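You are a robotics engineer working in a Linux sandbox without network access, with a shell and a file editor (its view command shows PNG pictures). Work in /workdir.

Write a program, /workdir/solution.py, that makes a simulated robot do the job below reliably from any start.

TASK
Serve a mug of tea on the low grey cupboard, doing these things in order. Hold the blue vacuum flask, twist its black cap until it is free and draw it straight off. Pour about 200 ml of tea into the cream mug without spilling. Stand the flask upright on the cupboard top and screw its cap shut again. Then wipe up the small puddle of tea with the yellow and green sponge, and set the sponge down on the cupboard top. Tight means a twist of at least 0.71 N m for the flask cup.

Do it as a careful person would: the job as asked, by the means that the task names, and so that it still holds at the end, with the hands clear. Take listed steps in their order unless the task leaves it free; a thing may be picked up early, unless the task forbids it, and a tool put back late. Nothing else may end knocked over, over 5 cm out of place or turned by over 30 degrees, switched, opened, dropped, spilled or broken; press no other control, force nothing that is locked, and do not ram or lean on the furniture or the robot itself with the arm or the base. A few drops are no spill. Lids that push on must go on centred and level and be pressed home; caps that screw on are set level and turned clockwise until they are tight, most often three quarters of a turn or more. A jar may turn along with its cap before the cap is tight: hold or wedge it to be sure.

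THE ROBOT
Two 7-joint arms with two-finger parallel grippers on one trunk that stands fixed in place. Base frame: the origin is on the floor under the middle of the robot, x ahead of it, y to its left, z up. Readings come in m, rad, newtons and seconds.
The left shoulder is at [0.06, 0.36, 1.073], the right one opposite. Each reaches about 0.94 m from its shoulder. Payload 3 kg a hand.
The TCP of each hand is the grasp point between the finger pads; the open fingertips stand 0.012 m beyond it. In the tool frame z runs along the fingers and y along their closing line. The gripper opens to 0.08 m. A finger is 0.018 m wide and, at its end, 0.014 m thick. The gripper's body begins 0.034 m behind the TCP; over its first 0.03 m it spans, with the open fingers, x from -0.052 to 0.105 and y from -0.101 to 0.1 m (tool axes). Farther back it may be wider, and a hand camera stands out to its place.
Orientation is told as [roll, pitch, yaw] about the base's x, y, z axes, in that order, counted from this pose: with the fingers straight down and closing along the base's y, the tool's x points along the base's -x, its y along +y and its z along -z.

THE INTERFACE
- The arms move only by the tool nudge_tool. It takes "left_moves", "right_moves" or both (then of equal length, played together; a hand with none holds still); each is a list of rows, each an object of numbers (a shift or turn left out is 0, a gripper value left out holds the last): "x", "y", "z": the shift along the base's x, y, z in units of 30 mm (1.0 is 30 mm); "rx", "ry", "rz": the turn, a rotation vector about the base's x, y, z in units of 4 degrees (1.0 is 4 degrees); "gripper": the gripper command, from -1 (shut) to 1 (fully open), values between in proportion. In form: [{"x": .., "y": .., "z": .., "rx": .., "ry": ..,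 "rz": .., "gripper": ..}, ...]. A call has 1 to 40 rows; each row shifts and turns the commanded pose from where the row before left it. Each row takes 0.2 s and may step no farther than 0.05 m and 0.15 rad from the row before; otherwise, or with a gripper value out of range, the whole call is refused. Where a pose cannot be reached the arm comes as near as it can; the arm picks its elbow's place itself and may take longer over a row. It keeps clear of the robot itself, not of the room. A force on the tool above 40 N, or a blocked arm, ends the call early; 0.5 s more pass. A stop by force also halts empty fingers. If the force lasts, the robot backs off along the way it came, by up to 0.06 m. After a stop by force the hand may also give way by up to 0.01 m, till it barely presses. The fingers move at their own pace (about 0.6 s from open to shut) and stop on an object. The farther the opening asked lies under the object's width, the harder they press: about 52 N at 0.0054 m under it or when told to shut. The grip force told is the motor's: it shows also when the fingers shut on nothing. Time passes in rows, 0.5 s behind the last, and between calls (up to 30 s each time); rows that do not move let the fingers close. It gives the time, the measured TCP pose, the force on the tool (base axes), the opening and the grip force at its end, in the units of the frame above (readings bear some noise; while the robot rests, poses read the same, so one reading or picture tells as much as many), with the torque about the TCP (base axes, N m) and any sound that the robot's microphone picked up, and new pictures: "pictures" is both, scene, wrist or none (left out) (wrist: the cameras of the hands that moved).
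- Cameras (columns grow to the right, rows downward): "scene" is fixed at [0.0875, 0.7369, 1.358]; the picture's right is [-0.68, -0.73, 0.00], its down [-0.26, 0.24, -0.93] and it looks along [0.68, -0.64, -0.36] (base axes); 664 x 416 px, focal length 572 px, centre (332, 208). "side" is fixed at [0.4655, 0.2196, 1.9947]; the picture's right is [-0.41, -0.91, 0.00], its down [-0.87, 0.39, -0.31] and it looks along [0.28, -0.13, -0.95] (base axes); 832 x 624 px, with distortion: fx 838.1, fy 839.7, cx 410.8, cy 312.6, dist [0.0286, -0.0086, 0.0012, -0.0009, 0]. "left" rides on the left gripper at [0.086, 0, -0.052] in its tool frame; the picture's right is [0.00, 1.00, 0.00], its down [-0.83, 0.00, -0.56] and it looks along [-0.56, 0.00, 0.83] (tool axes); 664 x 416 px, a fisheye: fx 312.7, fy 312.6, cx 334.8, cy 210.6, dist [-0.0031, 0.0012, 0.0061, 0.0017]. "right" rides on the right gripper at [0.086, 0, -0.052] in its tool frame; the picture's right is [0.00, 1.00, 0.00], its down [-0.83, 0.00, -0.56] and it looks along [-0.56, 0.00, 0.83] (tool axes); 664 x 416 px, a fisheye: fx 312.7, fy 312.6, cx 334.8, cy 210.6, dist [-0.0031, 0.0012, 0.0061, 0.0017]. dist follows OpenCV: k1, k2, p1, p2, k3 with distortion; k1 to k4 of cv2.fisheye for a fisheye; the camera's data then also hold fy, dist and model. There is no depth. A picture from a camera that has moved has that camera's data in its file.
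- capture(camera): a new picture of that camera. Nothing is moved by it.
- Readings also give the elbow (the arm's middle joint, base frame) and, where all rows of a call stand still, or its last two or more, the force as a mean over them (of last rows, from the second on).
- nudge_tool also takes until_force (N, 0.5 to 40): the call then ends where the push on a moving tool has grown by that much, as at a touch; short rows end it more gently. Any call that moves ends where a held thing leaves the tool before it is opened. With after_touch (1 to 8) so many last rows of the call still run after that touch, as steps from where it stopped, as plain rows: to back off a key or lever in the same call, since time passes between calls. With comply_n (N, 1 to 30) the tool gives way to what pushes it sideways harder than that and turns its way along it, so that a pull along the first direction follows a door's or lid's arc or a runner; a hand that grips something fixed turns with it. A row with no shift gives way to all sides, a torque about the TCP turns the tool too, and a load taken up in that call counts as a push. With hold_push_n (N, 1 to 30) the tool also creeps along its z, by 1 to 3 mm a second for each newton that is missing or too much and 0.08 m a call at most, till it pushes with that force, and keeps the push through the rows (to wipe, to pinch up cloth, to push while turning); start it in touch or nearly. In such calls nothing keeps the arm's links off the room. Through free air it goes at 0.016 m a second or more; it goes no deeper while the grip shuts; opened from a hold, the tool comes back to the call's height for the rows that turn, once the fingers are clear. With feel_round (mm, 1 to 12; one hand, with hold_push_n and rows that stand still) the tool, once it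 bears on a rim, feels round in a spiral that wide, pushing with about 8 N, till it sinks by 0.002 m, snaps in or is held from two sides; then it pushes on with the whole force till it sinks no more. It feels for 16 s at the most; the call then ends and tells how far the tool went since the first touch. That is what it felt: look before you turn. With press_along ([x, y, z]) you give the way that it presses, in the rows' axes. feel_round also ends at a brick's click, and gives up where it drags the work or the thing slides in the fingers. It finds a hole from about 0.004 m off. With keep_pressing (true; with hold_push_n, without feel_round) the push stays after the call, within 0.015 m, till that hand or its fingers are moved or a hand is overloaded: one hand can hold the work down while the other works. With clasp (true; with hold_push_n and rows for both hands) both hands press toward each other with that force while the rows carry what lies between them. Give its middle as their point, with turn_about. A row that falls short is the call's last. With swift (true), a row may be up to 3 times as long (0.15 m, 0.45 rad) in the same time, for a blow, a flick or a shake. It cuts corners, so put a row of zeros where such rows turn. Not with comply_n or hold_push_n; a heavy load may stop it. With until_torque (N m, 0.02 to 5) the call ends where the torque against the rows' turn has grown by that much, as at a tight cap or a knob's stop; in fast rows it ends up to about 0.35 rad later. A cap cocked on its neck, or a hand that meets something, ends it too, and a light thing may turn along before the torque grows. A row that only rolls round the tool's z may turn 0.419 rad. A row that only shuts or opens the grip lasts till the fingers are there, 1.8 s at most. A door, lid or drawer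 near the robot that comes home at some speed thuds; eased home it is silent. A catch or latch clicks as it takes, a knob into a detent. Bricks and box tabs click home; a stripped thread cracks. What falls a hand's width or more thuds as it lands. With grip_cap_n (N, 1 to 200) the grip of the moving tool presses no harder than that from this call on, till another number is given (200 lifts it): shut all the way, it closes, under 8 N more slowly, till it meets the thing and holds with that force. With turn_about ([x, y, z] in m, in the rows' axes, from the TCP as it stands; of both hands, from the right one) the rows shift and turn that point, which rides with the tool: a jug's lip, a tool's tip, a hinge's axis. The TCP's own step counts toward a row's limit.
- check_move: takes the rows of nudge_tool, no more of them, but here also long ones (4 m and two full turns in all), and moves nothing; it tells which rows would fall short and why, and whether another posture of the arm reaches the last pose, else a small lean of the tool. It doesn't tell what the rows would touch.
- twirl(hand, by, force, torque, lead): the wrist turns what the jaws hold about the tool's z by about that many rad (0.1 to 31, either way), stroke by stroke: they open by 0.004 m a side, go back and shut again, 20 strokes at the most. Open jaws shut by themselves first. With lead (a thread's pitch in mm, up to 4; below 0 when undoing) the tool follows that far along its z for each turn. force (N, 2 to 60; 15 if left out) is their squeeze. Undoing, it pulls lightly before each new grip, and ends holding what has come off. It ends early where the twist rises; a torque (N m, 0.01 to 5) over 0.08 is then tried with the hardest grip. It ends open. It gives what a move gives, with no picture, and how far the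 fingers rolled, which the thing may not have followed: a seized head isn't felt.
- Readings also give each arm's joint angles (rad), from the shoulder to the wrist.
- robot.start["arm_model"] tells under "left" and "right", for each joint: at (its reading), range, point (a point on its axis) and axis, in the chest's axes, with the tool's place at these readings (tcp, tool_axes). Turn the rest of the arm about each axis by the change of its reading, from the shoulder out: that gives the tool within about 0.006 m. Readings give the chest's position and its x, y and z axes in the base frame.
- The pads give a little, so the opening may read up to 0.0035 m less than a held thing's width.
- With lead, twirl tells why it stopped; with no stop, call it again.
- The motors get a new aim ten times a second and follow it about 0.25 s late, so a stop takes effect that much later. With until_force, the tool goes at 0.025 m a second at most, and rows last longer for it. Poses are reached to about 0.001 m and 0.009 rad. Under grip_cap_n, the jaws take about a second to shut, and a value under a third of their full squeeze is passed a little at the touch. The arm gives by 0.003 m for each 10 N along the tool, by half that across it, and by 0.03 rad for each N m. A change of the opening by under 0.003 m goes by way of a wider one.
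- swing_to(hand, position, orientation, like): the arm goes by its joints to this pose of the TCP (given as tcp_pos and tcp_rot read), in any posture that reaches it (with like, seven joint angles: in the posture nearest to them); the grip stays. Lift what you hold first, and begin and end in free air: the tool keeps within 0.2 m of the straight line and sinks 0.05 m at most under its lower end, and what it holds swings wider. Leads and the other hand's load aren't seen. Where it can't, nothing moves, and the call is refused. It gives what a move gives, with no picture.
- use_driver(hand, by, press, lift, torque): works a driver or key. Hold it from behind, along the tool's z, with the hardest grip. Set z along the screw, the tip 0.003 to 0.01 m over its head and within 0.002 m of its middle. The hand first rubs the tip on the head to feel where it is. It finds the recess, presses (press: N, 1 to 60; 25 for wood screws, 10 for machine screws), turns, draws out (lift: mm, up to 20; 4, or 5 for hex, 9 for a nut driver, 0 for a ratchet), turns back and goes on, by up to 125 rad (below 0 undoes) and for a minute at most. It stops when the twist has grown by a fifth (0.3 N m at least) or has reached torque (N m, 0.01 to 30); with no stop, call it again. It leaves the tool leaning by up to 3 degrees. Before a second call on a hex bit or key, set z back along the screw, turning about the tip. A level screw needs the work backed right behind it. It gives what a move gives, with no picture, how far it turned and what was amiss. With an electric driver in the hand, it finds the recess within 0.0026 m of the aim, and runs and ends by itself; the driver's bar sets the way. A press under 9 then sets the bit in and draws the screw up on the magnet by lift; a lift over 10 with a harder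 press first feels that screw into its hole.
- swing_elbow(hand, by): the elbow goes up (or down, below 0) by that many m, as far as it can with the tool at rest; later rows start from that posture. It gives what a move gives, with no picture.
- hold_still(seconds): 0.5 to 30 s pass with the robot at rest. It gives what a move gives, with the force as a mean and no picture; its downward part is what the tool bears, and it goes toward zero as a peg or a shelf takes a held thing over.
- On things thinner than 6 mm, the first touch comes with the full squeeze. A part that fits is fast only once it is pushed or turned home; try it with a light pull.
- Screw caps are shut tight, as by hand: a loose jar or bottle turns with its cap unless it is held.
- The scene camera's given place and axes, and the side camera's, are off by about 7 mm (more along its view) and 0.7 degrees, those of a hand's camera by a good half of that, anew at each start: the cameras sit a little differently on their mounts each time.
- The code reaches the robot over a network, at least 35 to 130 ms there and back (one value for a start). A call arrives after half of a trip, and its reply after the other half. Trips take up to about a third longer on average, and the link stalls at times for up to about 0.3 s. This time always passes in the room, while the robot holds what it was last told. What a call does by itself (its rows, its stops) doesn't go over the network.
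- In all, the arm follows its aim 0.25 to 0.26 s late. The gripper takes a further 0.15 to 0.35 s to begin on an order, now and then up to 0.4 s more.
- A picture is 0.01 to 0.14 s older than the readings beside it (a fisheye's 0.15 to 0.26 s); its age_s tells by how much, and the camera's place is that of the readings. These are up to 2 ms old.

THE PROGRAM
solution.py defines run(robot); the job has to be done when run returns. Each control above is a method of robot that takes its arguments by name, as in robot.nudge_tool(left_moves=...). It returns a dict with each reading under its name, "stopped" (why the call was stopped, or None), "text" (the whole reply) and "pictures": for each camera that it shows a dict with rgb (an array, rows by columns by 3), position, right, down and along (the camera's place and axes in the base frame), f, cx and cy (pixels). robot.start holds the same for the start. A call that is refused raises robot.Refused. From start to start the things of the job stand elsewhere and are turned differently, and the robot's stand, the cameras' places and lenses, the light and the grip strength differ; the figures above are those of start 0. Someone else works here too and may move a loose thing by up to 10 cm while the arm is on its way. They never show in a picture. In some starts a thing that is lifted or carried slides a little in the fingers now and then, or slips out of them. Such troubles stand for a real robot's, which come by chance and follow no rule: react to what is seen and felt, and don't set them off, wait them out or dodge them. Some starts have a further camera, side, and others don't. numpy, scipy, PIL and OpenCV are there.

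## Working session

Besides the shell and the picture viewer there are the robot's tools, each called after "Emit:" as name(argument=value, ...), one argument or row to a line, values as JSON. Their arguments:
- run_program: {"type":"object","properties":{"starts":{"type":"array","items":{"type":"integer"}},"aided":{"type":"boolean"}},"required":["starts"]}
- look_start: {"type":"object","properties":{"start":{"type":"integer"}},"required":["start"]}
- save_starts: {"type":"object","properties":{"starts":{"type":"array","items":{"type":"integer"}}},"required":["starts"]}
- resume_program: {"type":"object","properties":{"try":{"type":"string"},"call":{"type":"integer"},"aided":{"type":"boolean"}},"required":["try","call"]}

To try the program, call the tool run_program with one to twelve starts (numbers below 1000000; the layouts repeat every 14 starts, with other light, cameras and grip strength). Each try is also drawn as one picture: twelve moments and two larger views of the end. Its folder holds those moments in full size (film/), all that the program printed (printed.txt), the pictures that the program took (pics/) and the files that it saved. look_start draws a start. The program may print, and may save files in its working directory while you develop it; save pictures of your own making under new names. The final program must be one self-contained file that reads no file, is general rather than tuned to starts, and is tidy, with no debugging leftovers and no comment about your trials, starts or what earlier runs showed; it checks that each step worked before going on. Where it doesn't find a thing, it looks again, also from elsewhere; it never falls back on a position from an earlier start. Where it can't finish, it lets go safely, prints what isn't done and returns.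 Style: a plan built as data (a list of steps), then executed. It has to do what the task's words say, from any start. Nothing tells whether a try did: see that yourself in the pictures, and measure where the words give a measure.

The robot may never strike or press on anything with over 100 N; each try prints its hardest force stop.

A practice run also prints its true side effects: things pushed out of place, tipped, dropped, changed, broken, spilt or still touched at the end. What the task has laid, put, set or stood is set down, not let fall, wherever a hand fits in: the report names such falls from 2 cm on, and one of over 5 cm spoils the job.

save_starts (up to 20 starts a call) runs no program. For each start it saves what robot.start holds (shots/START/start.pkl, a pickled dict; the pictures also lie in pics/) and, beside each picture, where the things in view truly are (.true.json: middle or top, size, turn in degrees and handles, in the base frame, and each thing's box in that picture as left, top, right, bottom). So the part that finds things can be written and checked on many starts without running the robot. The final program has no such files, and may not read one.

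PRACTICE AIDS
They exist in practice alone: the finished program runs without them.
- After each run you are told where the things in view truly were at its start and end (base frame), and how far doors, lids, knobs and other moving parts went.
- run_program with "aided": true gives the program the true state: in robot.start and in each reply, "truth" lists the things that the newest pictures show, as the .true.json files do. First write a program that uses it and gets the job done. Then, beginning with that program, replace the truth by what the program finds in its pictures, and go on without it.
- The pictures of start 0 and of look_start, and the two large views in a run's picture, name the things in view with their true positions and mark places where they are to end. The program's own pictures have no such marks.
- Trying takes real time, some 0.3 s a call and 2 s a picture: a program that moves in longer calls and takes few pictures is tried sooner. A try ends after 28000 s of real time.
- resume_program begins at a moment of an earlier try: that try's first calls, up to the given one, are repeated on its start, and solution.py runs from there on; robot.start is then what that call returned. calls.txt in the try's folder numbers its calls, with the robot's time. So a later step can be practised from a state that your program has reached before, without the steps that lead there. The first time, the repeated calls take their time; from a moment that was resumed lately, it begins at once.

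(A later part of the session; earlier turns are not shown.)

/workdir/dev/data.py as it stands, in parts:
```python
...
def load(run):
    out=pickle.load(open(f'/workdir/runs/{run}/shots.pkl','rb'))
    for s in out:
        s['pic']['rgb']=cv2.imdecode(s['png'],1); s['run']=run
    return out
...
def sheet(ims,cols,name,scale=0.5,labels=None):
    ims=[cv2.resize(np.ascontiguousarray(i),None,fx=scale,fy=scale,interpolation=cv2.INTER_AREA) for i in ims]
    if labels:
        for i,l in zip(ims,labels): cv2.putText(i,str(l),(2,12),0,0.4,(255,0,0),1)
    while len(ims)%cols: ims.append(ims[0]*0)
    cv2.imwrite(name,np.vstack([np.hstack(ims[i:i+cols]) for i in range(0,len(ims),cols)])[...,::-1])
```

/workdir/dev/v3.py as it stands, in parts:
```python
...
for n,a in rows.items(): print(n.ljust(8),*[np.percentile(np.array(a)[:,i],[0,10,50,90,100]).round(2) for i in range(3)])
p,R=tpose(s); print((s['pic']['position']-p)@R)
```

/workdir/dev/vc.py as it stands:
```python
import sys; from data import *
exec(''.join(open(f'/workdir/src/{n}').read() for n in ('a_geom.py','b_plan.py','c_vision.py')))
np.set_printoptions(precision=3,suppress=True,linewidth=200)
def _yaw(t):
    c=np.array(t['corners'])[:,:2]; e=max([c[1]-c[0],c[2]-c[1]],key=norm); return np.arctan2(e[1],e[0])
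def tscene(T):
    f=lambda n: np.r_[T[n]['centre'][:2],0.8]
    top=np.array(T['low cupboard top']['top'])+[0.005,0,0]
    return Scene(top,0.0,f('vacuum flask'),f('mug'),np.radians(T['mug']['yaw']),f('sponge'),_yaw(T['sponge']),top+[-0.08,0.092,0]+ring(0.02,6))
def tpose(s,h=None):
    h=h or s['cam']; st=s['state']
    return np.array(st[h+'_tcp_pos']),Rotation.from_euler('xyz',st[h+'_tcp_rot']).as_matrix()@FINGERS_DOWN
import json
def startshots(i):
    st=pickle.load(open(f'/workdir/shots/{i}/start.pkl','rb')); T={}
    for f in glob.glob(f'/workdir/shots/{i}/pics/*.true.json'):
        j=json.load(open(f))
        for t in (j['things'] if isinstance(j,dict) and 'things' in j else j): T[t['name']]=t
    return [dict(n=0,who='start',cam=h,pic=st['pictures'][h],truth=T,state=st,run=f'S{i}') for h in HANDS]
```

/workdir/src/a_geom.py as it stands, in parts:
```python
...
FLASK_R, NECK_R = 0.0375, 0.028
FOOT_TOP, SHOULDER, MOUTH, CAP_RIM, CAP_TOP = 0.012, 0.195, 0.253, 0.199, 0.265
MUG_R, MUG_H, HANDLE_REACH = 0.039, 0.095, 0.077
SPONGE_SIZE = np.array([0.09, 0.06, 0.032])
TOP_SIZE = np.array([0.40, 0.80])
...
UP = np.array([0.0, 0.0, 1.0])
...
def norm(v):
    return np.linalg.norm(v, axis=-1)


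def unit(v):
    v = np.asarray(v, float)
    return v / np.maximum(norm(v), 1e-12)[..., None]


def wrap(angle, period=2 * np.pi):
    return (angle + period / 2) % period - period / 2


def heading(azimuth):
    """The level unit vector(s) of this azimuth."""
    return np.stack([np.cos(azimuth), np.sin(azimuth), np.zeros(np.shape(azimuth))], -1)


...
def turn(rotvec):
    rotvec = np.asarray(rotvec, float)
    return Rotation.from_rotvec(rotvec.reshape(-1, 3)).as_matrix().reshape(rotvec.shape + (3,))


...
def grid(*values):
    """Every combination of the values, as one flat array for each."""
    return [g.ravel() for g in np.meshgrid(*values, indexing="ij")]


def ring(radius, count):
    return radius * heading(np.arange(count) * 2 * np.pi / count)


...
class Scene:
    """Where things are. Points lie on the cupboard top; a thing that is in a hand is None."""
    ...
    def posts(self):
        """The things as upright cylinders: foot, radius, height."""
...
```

View /workdir/z.png

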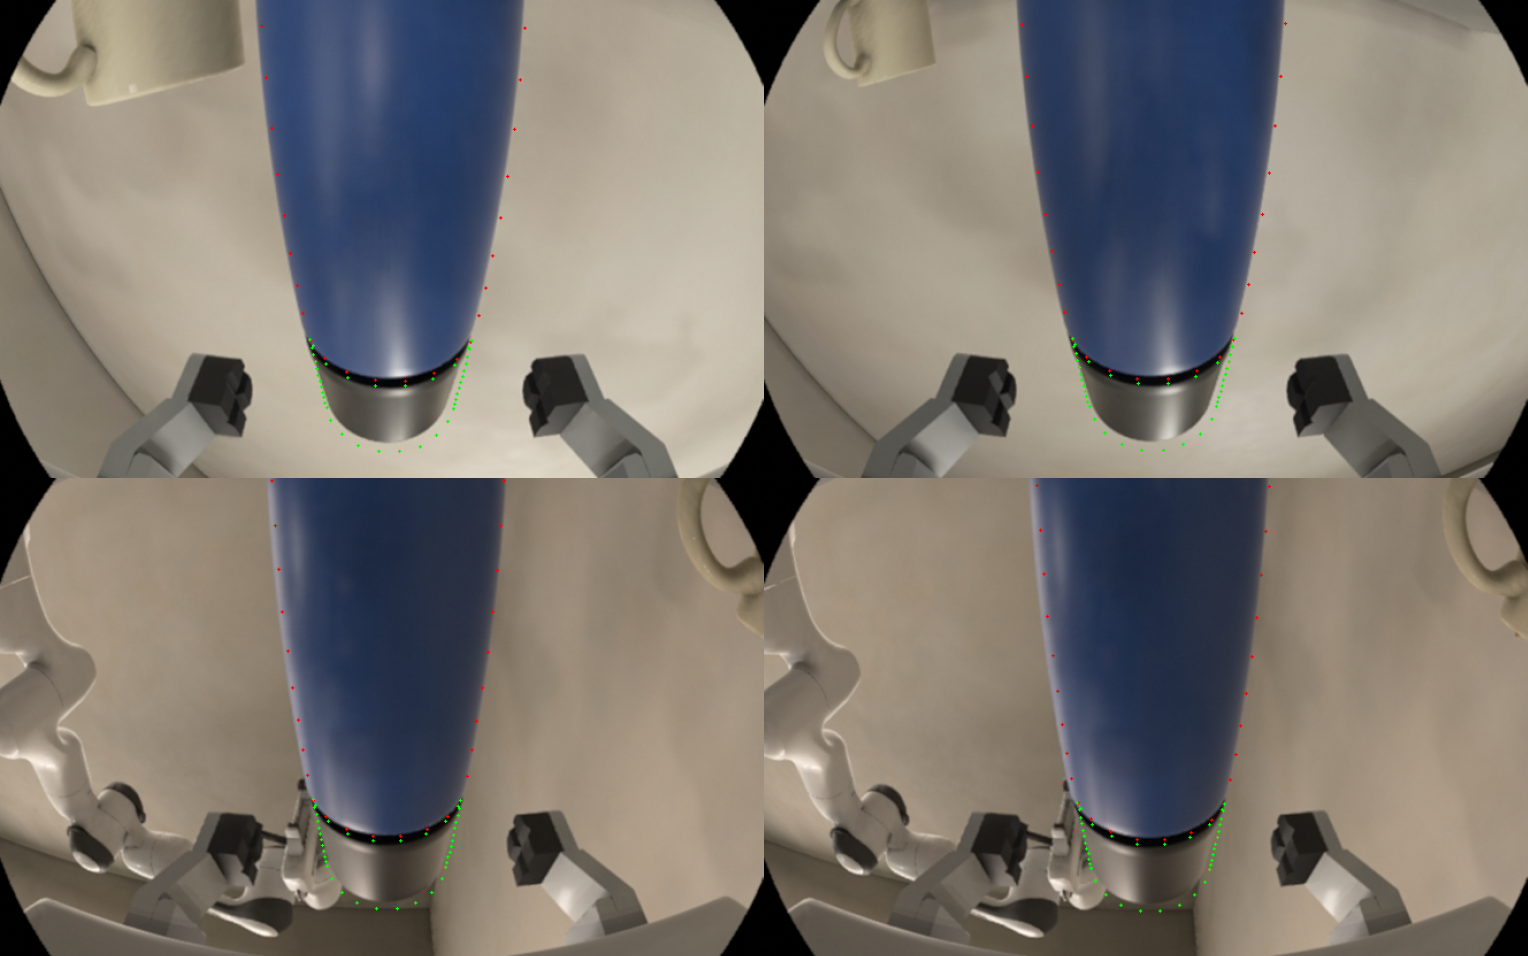

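```bash
cd /workdir/dev; cat > ../src/c_vision.py <<'EOF'


# ---------------------------------------------------------------- seeing
# A thing is found by laying the outline of its known shape over a map of its colour.

PAD_OUTLINE = np.array([(4.2, 42.4, 12.3), (4.2, 54.1, 12.1), (4.2, 54.1, -3.7), (-13.8, 52.7, -5.0),
                        (-13.8, 43.8, -4.5), (-13.8, 43.7, 1.1), (-4.8, 40.0, 7.5)]) / 1000
SPONGE_GREEN = 0.007  # the thickness of its green layer


def ramp(values, low, high):
    return np.clip((values - low) / (high - low), 0, 1)


@dataclass
class Lens:
    """What is learnt about a camera: how far off its given place it sits, and how it shows the grey top."""
    shift: np.ndarray = field(default_factory=lambda: np.zeros(3))
    grey: np.ndarray = None


class View:
    """A picture of a hand's fisheye camera."""

    def __init__(self, picture, lens):
        self.lens = lens
        self.axes = np.stack([picture[name] for name in ("right", "down", "along")], 1)
        self.given_place = np.array(picture["position"])
        self.focal = np.array([picture["f"], picture["fy"]])
        self.centre = np.array([picture["cx"], picture["cy"]])
        self.bend = np.r_[np.array(picture["dist"])[::-1], 1.0]
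        self.logs = np.log(cv2.GaussianBlur(picture["rgb"].astype(np.float32), (0, 0), 0.8) + 8)
        if lens.grey is None:
            lens.grey = np.median(self.logs, (0, 1))

    @property
    def eye(self):
        return self.given_place + self.axes @ self.lens.shift

    def colour(self, name):
        """A map, from 0 to 1, of how well each pixel matches the colour."""
        red, green, blue = np.moveaxis(self.logs - self.lens.grey, -1, 0)
        warm = red - blue
        if name == "blue":
            return 0.6 * ramp(-warm, 0.03, 0.2) + 0.4 * ramp(-warm, 0.2, 0.6)
        if name == "green":
            return ramp(green - np.maximum(red, blue), 0.06, 0.28)
        if name == "dark":
            return ramp(-green, -0.1, 0.55)
        if name == "grey":
            return 1 - ramp(warm, 0.0, 0.075)
        if name == "cream":
            return ramp(warm, 0.03, 0.16) * ramp(-warm, -0.5, -0.36) * ramp(green, -0.6, -0.35)
        if name == "tea":
            return ramp(warm, 0.1, 0.22) * ramp(-green, -0.1, 0.05) * ramp(green, -1.0, -0.8)
        return green

    def pixels(self, points):
        local = (points - self.eye) @ self.axes
        off_axis = np.hypot(local[..., 0], local[..., 1]) + 1e-9
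        angle = np.arctan2(off_axis, local[..., 2])
        bent = angle * np.polyval(self.bend, np.minimum(angle, 1.3) ** 2)
        return self.centre + self.focal * local[..., :2] * (bent / off_axis)[..., None]

    def holds(self, pixels):
        size = np.array(self.logs.shape[1::-1])
        return ((pixels > 2) & (pixels < size - 3)).all(-1) & (norm((pixels - self.centre) / self.focal) < 1.02)

    @staticmethod
    def sample(image, pixels):
        flat = pixels.reshape(-1, 2)
        return ndimage.map_coordinates(image, flat.T[::-1], order=1, mode="nearest").reshape(pixels.shape[:-1])

    def at(self, image, points):
        """The image's values at these points; 0 where they are out of view."""
        pixels = self.pixels(points)
        return self.sample(image, pixels) * self.holds(pixels)

    def contrast(self, image, points, outward):
        """For each point of an outline, by how much the image is higher inside than outside."""
        pixels = self.pixels(points)
        step = unit(self.pixels(points + 1e-4 * outward) - pixels)
        rise = sum(weight * (self.sample(image, pixels - reach * step) - self.sample(image, pixels + reach * step))
                   for reach, weight in ((1, 0.7), (3, 0.3), (8, 0.15)))
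        return rise * self.holds(pixels)

    def hidden(self, points, posts, margin=0.004):
        """Which points lie behind or in front of one of the upright cylinders."""
        hidden = np.zeros(points.shape[:-1], bool)
        for foot, radius, height in posts:
            for z in foot[2] + np.linspace(0, height, 2 + int(height / 0.012)):
                share = (z - self.eye[2]) / (points[..., 2:] - self.eye[2])
                hidden |= norm((self.eye + share * (points - self.eye) - foot)[..., :2]) < radius + margin
        return hidden


def climb(score, start, spread, rounds=9):
    """The parameters near start that score best, and that score; score takes a batch of them."""
    random = np.random.default_rng(0)
    best, spread = np.array(start, float), np.array(spread, float)
    for _ in range(rounds):
        trials = best + spread * np.r_[np.zeros((1, len(best))), random.normal(size=(99, len(best)))]
        elite = trials[np.argsort(-score(trials))[:12]]
        best, spread = elite[:4].mean(0), np.maximum(1.2 * elite.std(0), 0.45 * spread)
    return best, score(best[None])[0]


def best_of(score, trials):
    return trials[np.argmax(np.concatenate([score(part) for part in np.array_split(trials, len(trials) // 2000 + 1)]))]


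def polygon_outline(eye, corners, count):
    """Points along the edges of convex polygons, with the way out of them as the eye sees it."""
    edge = np.roll(corners, -1, -2) - corners
    outward = unit(np.cross(edge, corners - eye))
    outward *= np.sign((outward * (corners - corners.mean(-2, keepdims=True))).sum(-1, keepdims=True))
    points = corners[..., None, :] + np.linspace(0.12, 0.88, count)[:, None] * edge[..., None, :]
    return points, np.broadcast_to(outward[..., None, :], points.shape)


def cylinder_outline(eye, foot, axis, radius, low, high, open_top=False):
    """The sides and the near edges of the ends (the far one of an open top) of a batch of cylinders."""
    foot, axis = (a[:, None] for a in np.broadcast_arrays(foot, axis))
    radial = eye - foot - ((eye - foot) * axis).sum(-1, keepdims=True) * axis
    toward, across = unit(radial), unit(np.cross(axis, radial))
    tangent = np.arccos(np.minimum(radius / norm(radial), 0.99))
    span, rise = np.linspace(-0.85, 0.85, 12), np.linspace(0.05, 0.95, 12)
    top = np.pi + (np.pi - tangent) * span if open_top else tangent * span
    angle = np.hstack([np.repeat(tangent, 12, 1), np.repeat(-tangent, 12, 1), tangent * span, top])[..., None]
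    height = low + (high - low) * np.r_[rise, rise, np.zeros(12), np.ones(12)][:, None]
    end = np.repeat([0, 0, -1, 1], 12)[:, None]
    normal = np.cos(angle) * toward + np.sin(angle) * across
    return foot + height * axis + radius * normal, np.where(end == 0, normal, end * axis)


def rectangle(middle, yaw, size):
    """The corners of a batch of level rectangles."""
    corners = np.array([(1, 1, 0), (-1, 1, 0), (-1, -1, 0), (1, -1, 0)]) * np.r_[size[:2], 0] / 2
    return middle[:, None] + corners @ turn(np.multiply.outer(-yaw, UP))


def spots_on(scene, step, margin=0.0):
    """A grid of points over the cupboard top."""
    x, y = np.meshgrid(*(np.arange(-half + margin, half - margin, step) for half in TOP_SIZE / 2), indexing="ij")
    return scene.top + np.stack([x, y, 0 * x], -1) @ turn(-scene.top_yaw * UP)


def lifted(flat, height):
    return np.c_[flat[:, :2], np.full(len(flat), height)]


def calibrate(view, pos, axes):
    """Learn the camera's true place from the pads of its open hand; tells whether they were found."""
    pads, dark = pos + np.stack([PAD_OUTLINE, PAD_OUTLINE * [1, -1, 1]]) @ axes.T, view.colour("dark")

    def score(shift):
        corners = pads - (shift @ view.axes.T)[:, None, None]
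        return view.contrast(dark, *polygon_outline(view.eye, corners, 5)).mean((1, 2, 3))

    sideways, along = np.linspace(-0.012, 0.012, 15), np.linspace(-0.022, 0.022, 15)
    shift, match = climb(score, best_of(score, np.stack(grid(sideways, sideways, along), 1)), [0.001, 0.001, 0.002])
    view.lens.shift = view.lens.shift + shift * (match > 0.55)
    return match


def find_flask(views, trials, spread):
    """The foot of the standing flask, searched among the trials, and how well it matched."""
    blues = [(view, view.colour("blue")) for view in views]

    def filled(feet):
        axis = feet[:, None] + np.outer(np.linspace(0.03, 0.19, 6), UP)
        return sum(view.at(cv2.blur(blue, (21, 21)), axis).mean(1) for view, blue in blues)

    def score(feet):
        return np.mean([view.contrast(blue, *cylinder_outline(view.eye, feet, UP, FLASK_R, FOOT_TOP, SHOULDER)).mean(1)
                        for view, blue in blues], 0)

    foot = best_of(filled, trials)
    foot = best_of(score, foot + np.stack(grid(*[np.linspace(-2, 2, 13)] * 3), 1) * spread)
    return climb(score, foot, np.array(spread) / 3)


def find_top(views, flask):
    """The middle and the yaw of the cupboard top on which the flask stands."""
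    greys = [(view, view.colour("grey")) for view in views]

    def score(trials):
        corners = rectangle(lifted(trials, flask[2]), trials[:, 2], TOP_SIZE)
        return np.mean([view.contrast(grey, *polygon_outline(view.eye, corners, 14))[:, (0, 2, 3)].mean((1, 2))
                        for view, grey in greys], 0)

    trials = np.stack(grid(np.arange(-0.2, 0.2, 0.016), np.arange(-0.4, 0.4, 0.016), np.linspace(-0.3, 0.3, 7)), 1)
    (x, y, yaw), match = climb(score, best_of(score, trials + [*flask[:2], 0]), [0.01, 0.01, 0.04])
    return np.array([x, y, flask[2]]), yaw, match


def learn_grey(view, points):
    pixels = view.pixels(points)
    columns, rows = pixels[view.holds(pixels)].astype(int).T
    if len(rows) > 20:
        view.lens.grey = np.median(view.logs[rows, columns], 0)


def find_mug(views, scene):
    maps = [(view, view.colour("cream"), view.colour("light")) for view in views]
    rim = ring(MUG_R - 0.002, 24)

    def score(trials):
        feet, total = lifted(trials, scene.top[2]), 0
        for view, cream, light in maps:
            total += view.contrast(cream, *cylinder_outline(view.eye, feet, UP, MUG_R, 0, MUG_H, True)).mean(1)
            on, inside = (view.at(light, feet[:, None] + MUG_H * UP + share * rim) for share in (1, 0.84))
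            total += 0.7 * (ramp(on - inside, -0.3, 0.3).mean(1) * 2 - 1)
        return total / len(maps)

    foot, match = climb(score, best_of(score, spots_on(scene, 0.006).reshape(-1, 3)[:, :2]), [0.003, 0.003], 6)
    foot = np.r_[foot, scene.top[2]]
    azimuths = np.radians(np.arange(0, 360, 5.0))
    arc = np.linspace(-1.1, 1.1, 9)
    handle = (foot + heading(azimuths)[:, None] * (MUG_R + 0.033 * np.cos(arc))[:, None]
              + np.outer(0.05 + 0.03 * np.sin(arc), UP))
    seen = sum(((view.at(cream, handle) - 0.45) * ~view.hidden(handle, [(foot, MUG_R, MUG_H)], 0.002)).sum(1)
               for view, cream, _ in maps)
    return foot, azimuths[np.argmax(ndimage.gaussian_filter1d(seen, 1, mode="wrap"))], match


def find_sponge(views, scene):
    greens = [(view, view.colour("green")) for view in views]
    height = scene.top[2] + SPONGE_SIZE[2]

    def filled(trials):
        points = lifted(trials, height)[:, None] + np.vstack([ring(0.012, 5), ring(0.03, 9)])
        return sum(view.at(green, points).mean(1) for view, green in greens)

    def score(trials):
        corners, total = rectangle(lifted(trials, height), trials[:, 2], SPONGE_SIZE), 0
        for view, green in greens:
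            points, outward = polygon_outline(view.eye, corners, 8)
            points = points - SPONGE_GREEN * (outward[..., 2:] < 0) * UP
            total += view.contrast(green, points, outward).mean((1, 2))
        return total / len(greens)

    middle = best_of(filled, spots_on(scene, 0.008).reshape(-1, 3)[:, :2])
    near = np.linspace(-0.02, 0.02, 9)
    trials = np.stack(grid(middle[0] + near, middle[1] + near, np.radians(np.arange(0, 180, 10))), 1)
    (x, y, yaw), match = climb(score, best_of(score, trials), [0.003, 0.003, 0.08])
    return np.array([x, y, scene.top[2]]), yaw, match


def find_puddle(views, scene):
    """Points all over the largest patch of tea on the top."""
    spots = spots_on(scene, 0.003, 0.008)
    wet = np.any([(view.at(view.colour("tea"), spots) > 0.5) & ~view.hidden(spots, scene.posts(), 0.008)
                  for view in views], 0)
    labels, count = ndimage.label(ndimage.binary_opening(wet, np.ones((2, 2))))
    return spots[labels == 1 + np.argmax(np.bincount(labels[labels > 0] - 1, minlength=1))]
EOF
cat > v7.py <<'EOF'
from vc import *
import time
def survey(shots,verbose=True):
    t0=time.time(); T=tscene(shots[0]['truth'])
    V=[View(s['pic'],Lens()) for s in shots]
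    m=[calibrate(v,*tpose(s)) for v,s in zip(V,shots)]
    G=np.stack(grid(np.arange(.45,1.1,.02),np.arange(-.55,.55,.02),np.arange(.6,1.0,.025)),1)
    f,qf=find_flask(V,G,[.012,.012,.018])
    for v in V: learn_grey(v,f+np.vstack([ring(r,24) for r in(.06,.09,.12)]))
    top,yaw,qt=find_top(V,f); sc=Scene(top,yaw,f)
    for v in V: learn_grey(v,spots_on(sc,.02,.02))
    sc.flask,qf=find_flask(V,f[None],[.003]*3); sc.top[2]=sc.flask[2]
    sc.mug,sc.handle,qm=find_mug(V,sc); sc.sponge,sc.sponge_yaw,qs=find_sponge(V,sc); sc.puddle=find_puddle(V,sc)
    mm=lambda a:str((a*1000).round().astype(int))
    if verbose: print(shots[0]['run'][-7:],np.round(m,2),'fl',mm(sc.flask-T.flask),f'{qf:.2f} top',mm((top-T.top)[:2]),f'{np.degrees(yaw):.1f} {qt:.2f} mug',mm((sc.mug-T.mug)[:2]),f'{np.degrees(wrap(sc.handle-T.handle)):.0f} {qm:.2f} sp',mm((sc.sponge-T.sponge)[:2]),f'{np.degrees(wrap(sc.sponge_yaw-T.sponge_yaw,np.pi)):.0f} {qs:.2f} pud',len(sc.puddle),mm((sc.puddle.mean(0)-T.puddle.mean(0))[:2]) if len(sc.puddle) else '',f'{time.time()-t0:.1f}s')
    return sc,{s['cam']:v.lens for s,v in zip(shots,V)}
if __name__=='__main__':
    for r in RUNS: survey(load(r)[:2])
    for i in range(20): survey(startshots(i))
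EOF
python v7.py
```

```text
start11 [0.98 0.92] fl [-6 -4 -6] 0.59 top [-1 -6] -0.1 0.31 mug [-10  12] 5 0.54 sp [-1  3] -1 0.91 pud 588 [-1 -2] 3.4s
_start0 [0.95 0.98] fl [-4 -1 -3] 0.59 top [-1  4] -1.3 0.36 mug [  2 -16] -5 0.96 sp [1 3] -0 0.86 pud 616 [-1  0] 3.1s
_start1 [0.91 0.96] fl [-10  -4   7] 0.57 top [-20 -11] 0.7 0.22 mug [ 2 -7] 159 0.65 sp [-13  -3] -1 0.84 pud 589 [-10  -4] 3.3s
start13 [0.95 0.93] fl [-7  2 -1] 0.64 top [-5  4] -0.9 0.32 mug [12  4] 2 0.63 sp [-3  2] -1 0.88 pud 623 [-4  2] 3.5s
_start3 [0.91 0.99] fl [ -2  -5 -32] 0.45 top [ 21 -12] 0.3 0.24 mug [18 23] -4 0.41 sp [17 -4] 0 0.38 pud 788 [7 7] 3.5s
_start5 [0.95 0.97] fl [-11  -2  16] 0.67 top [-26 -12] -0.3 0.29 mug [ 5 -6] -3 0.98 sp [-17  -6] 1 0.79 pud 566 [-9 -5] 3.1s
_start6 [0.87 0.93] fl [-6 -1  6] 0.50 top [-23  -2] 0.4 0.36 mug [6 8] 7 0.69 sp [-13 -10] 0 0.73 pud 594 [-10  -5] 3.5s
_start8 [0.76 1.  ] fl [-3  0  6] 0.61 top [-13  -3] 0.5 0.34 mug [ -4 -16] -2 0.71 sp [-9 -5] -0 0.76 pud 623 [-6 -5] 2.7s
_start9 [0.84 0.92] fl [-9 -1  3] 0.62 top [-25   1] 0.6 0.39 mug [  2 -15] -1 0.87 sp [-7 -3] -1 0.77 pud 581 [-10  -4] 3.2s
S0 [0.84 0.93] fl [-5 -1  9] 0.61 top [-22   2] -0.2 0.33 mug [ -1 -17] -5 0.79 sp [-6 -4] -0 0.94 pud 586 [-6 -3] 2.3s
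S1 [0.83 0.95] fl [-8 -2  7] 0.63 top [-27 -11] -0.2 0.20 mug [ 7 -9] 84 0.77 sp [-11  -4] 0 0.90 pud 580 [-8 -3] 3.4s
S2 [0.99 0.94] fl [-6 -2  5] 0.58 top [-17   1] -0.4 0.32 mug [-9 16] 90 0.49 sp [-3 -2] -0 0.83 pud 593 [-4 -1] 3.4s
S3 [0.8 1. ] fl [-3 -4  1] 0.62 top [-15  -1] -0.1 0.36 mug [-6 15] 6 0.59 sp [-4  1] 1 0.54 pud 611 [-3 -3] 2.6s
S4 [0.99 0.95] fl [-6  0 11] 0.67 top [-22  -8] -0.4 0.27 mug [-19 -16] -27 0.59 sp [-7 -4] -1 0.93 pud 579 [-8 -3] 3.2s
S5 [0.82 0.99] fl [-9 -1 12] 0.71 top [-21 -10] -0.7 0.26 mug [ 6 -6] -3 0.84 sp [-13  -2] 0 0.84 pud 569 [-7 -3] 3.1s
S6 [0.88 0.92] fl [-5 -1 10] 0.58 top [-26   1] 0.5 0.29 mug [4 5] 2 0.53 sp [-9 -3] -0 0.65 pud 591 [-10  -5] 3.1s
S7 [0.95 0.86] fl [-4 -1 11] 0.61 top [-20  -7] -0.3 0.22 mug [  5 -10] -159 0.65 sp [-8 -6] 0 0.76 pud 522 [-9 -2] 3.1s
S8 [0.77 0.98] fl [-3 -1  3] 0.61 top [-11  -3] 0.1 0.32 mug [ -5 -21] -2 0.85 sp [ 0 -2] -1 0.80 pud 632 [-4 -5] 3.1s
S9 [0.84 0.82] fl [ -7  -1 -47] 0.43 top [26 57] 0.2 0.19 mug [ 29 -71] -46 0.34 sp [40 -3] 0 0.34 pud 1158 [19 10] 3.2s
S10 [0.97 0.98] fl [-5 -1  8] 0.65 top [-23  -7] -0.8 0.18 mug [ 6 12] 2 0.47 sp [-9 -2] -0 0.89 pud 535 [-8  0] 3.2s
S11 [0.87 0.92] fl [-6 -3  8] 0.65 top [-16  -2] -0.5 0.38 mug [-20  12] 5 0.47 sp [-1 -8] 0 0.75 pud 610 [-5 -4] 3.2s
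S12 [0.95 0.95] fl [-6 -2 10] 0.64 top [-14   3] 0.3 0.28 mug [  6 -14] -2 0.58 sp [-7 -4] -1 0.95 pud 546 [-9 -1] 3.2s
S13 [0.83 0.93] fl [-6  1  3] 0.65 top [-18   2] 0.2 0.27 mug [12  4] 2 0.66 sp [-4  1] 1 0.96 pud 577 [-4  1] 3.1s
S14 [0.81 0.86] fl [-2  0  9] 0.54 top [-10   1] 1.7 0.29 mug [  1 -18] -5 0.72 sp [-3 -3] 1 0.80 pud 589 [-5 -4] 3.1s
S15 [0.88 0.95] fl [-5 -2  6] 0.63 top [-18  -1] -0.4 0.29 mug [ 10 -10] 4 0.52 sp [-5 -1] 0 0.90 pud 600 [-3 -2] 3.0s
S16 [0.93 0.93] fl [-3  0 -8] 0.58 top [5 4] -0.5 0.25 mug [ 1 13] 95 0.43 sp [ 0 20] 0 0.60 pud 689 [2 6] 3.1s
S17 [0.76 0.96] fl [-6 -1  9] 0.67 top [-23 -10] -0.1 0.24 mug [-17  16] 16 0.37 sp [-10   0] -0 0.53 pud 593 [-9 -5] 2.8s
S18 [0.93 0.94] fl [-5 -2 10] 0.68 top [-17   3] 0.2 0.27 mug [-15 -17] -2 0.75 sp [-6 -4] -1 0.86 pud 587 [-5 -3] 2.6s
S19 [0.97 0.89] fl [-8 -1  6] 0.59 top [-17  -3] 0.1 0.35 mug [ 7 -7] -3 0.99 sp [-6 -3] 0 0.94 pud 562 [-6 -3] 3.3s
```

```bash
cd /workdir/dev; cat > v8.py <<'EOF'
from v7 import *
ims=[]
for r in ['009_start5','009_start3','009_start1']:
    S=load(r)[:2]; sc,L=survey(S); print(S[0]['truth']['mug'])
    for s in S:
        v=View(s['pic'],L[s['cam']]); f=np.array(s['truth']['vacuum flask']['centre']); f[2]=.8
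        c=v.pixels(f+.12*UP).astype(int); k=3
        for im in (s['pic']['rgb'],(np.dstack([v.colour('blue')]*3)*255).astype(np.uint8)):
            im=cv2.resize(im,None,fx=k,fy=k)
            for u in v.pixels(cylinder_outline(v.eye,f[None],UP,FLASK_R,FOOT_TOP,SHOULDER)[0][0]): cv2.circle(im,tuple(np.round(u*k+(k-1)/2).astype(int)),1,(255,0,0),-1)
            ims.append(im[(c[1]-55)*k:(c[1]+55)*k,(c[0]-60)*k:(c[0]+60)*k])
sheet(ims,4,'/workdir/z.png',1)
EOF
python v8.py
```

```text
_start5 [0.95 0.97] fl [-11  -2  16] 0.67 top [-26 -12] -0.3 0.29 mug [ 5 -6] -3 0.98 sp [-17  -6] 1 0.79 pud 566 [-9 -5] 3.4s
{'name': 'mug', 'centre': [0.702, -0.196, 0.847], 'size': [0.116, 0.078, 0.095], 'yaw': 153.0, 'tilt': 0, 'foot_top_z': [0.8, 0.895], 'handles': [[0.655, -0.171, 0.855]]}
_start3 [0.91 0.99] fl [ -2  -5 -32] 0.45 top [ 21 -12] 0.3 0.24 mug [18 23] -4 0.41 sp [17 -4] 0 0.38 pud 788 [7 7] 3.3s
{'name': 'mug', 'centre': [0.957, -0.1, 0.847], 'size': [0.116, 0.078, 0.095], 'yaw': -76.0, 'tilt': 0, 'foot_top_z': [0.8, 0.895], 'handles': [[0.971, -0.152, 0.855]]}
_start1 [0.91 0.96] fl [-10  -4   7] 0.57 top [-20 -11] 0.7 0.22 mug [ 2 -7] 159 0.65 sp [-13  -3] -1 0.84 pud 589 [-10  -4] 3.5s
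{'name': 'mug', 'centre': [0.802, -0.349, 0.847], 'size': [0.116, 0.078, 0.095], 'yaw': 151.0, 'tilt': 0, 'foot_top_z': [0.8, 0.895], 'handles': [[0.755, -0.324, 0.855]]}
```

View /workdir/z.png

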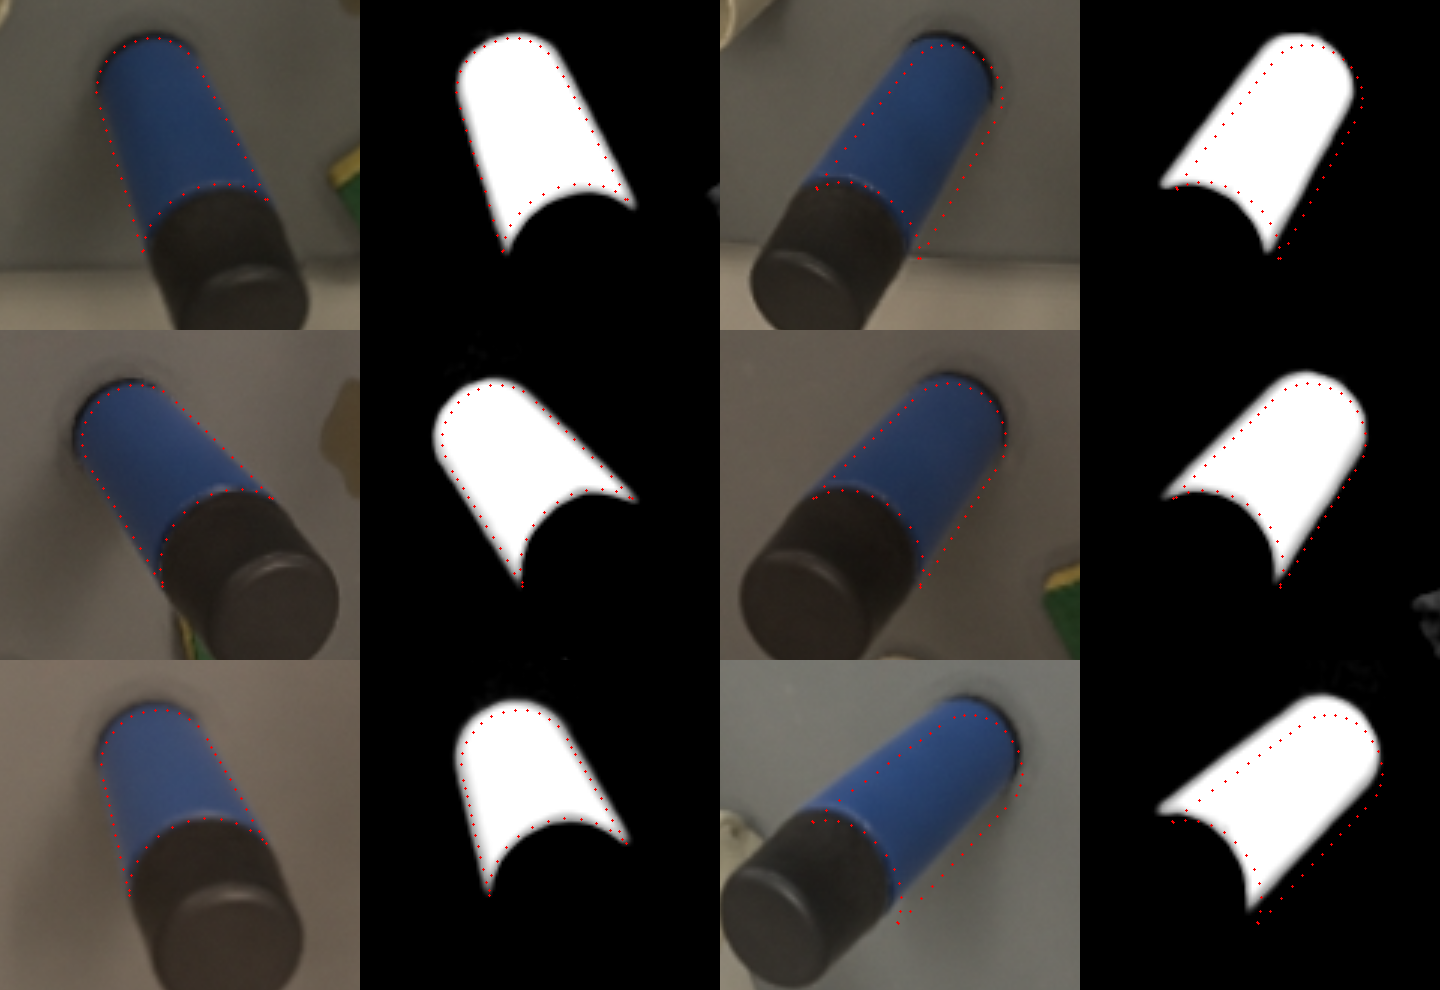

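```bash
cd /workdir; ls; ls src dev runs; wc -l src/*.py dev/*.py; nproc; free -g
```

```text
dev
m_scene.png
m_side.png
pics
runs
shots
solution.py
src
start0
summ.py
z.png
z2.png
dev:
aid0.py
base.py
body.py
cam.py
common.py
data.py
e1.py
e2.py
e3.py
e4.py
e5.py
kin.py
model.py
p1.py
p2.py
p3.py
t1.py
t2.py
t3.py
t4.py
t5.py
v1.py
v2.py
v3.py
v4.py
v5.py
v6.py
v7.py
v8.py
vc.py
x1.py
x2.py
x3.py
x4.py
xhead.py

runs:
002_start10
003_start10
004_start10
005_start10
006_start10
007_start24
007_start38
008_start11
009_start0
009_start1
009_start13
009_start3
009_start5
009_start6
009_start8
009_start9
010_start0
011_start0
012_start8
013_start109
013_start123
013_start137
013_start151
013_start165
013_start179
013_start25
013_start39
013_start53
013_start67
013_start81
013_start95

src:
a_geom.py
b_plan.py
c_vision.py
d_body.py
e_job.py
   298 src/a_geom.py
   352 src/b_plan.py
   256 src/c_vision.py
   105 src/d_body.py
   237 src/e_job.py
    56 dev/aid0.py
    41 dev/base.py
    21 dev/body.py
    14 dev/cam.py
    16 dev/common.py
    13 dev/data.py
    34 dev/e1.py
    13 dev/e2.py
    30 dev/e3.py
    33 dev/e4.py
    20 dev/e5.py
    39 dev/kin.py
     1 dev/model.py
    11 dev/p1.py
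    10 dev/p2.py
    13 dev/p3.py
    26 dev/t1.py
    13 dev/t2.py
    18 dev/t3.py
    17 dev/t4.py
    14 dev/t5.py
     7 dev/v1.py
     5 dev/v2.py
    15 dev/v3.py
    30 dev/v4.py
    11 dev/v5.py
    12 dev/v6.py
    19 dev/v7.py
    12 dev/v8.py
    19 dev/vc.py
    16 dev/x1.py
    15 dev/x2.py
    20 dev/x3.py
    36 dev/x4.py
    14 dev/xhead.py
  1932 total
2
               total        used        free      shared  buff/cache   available
Mem:               3           0           3           0           0           3
Swap:              0           0           0
```

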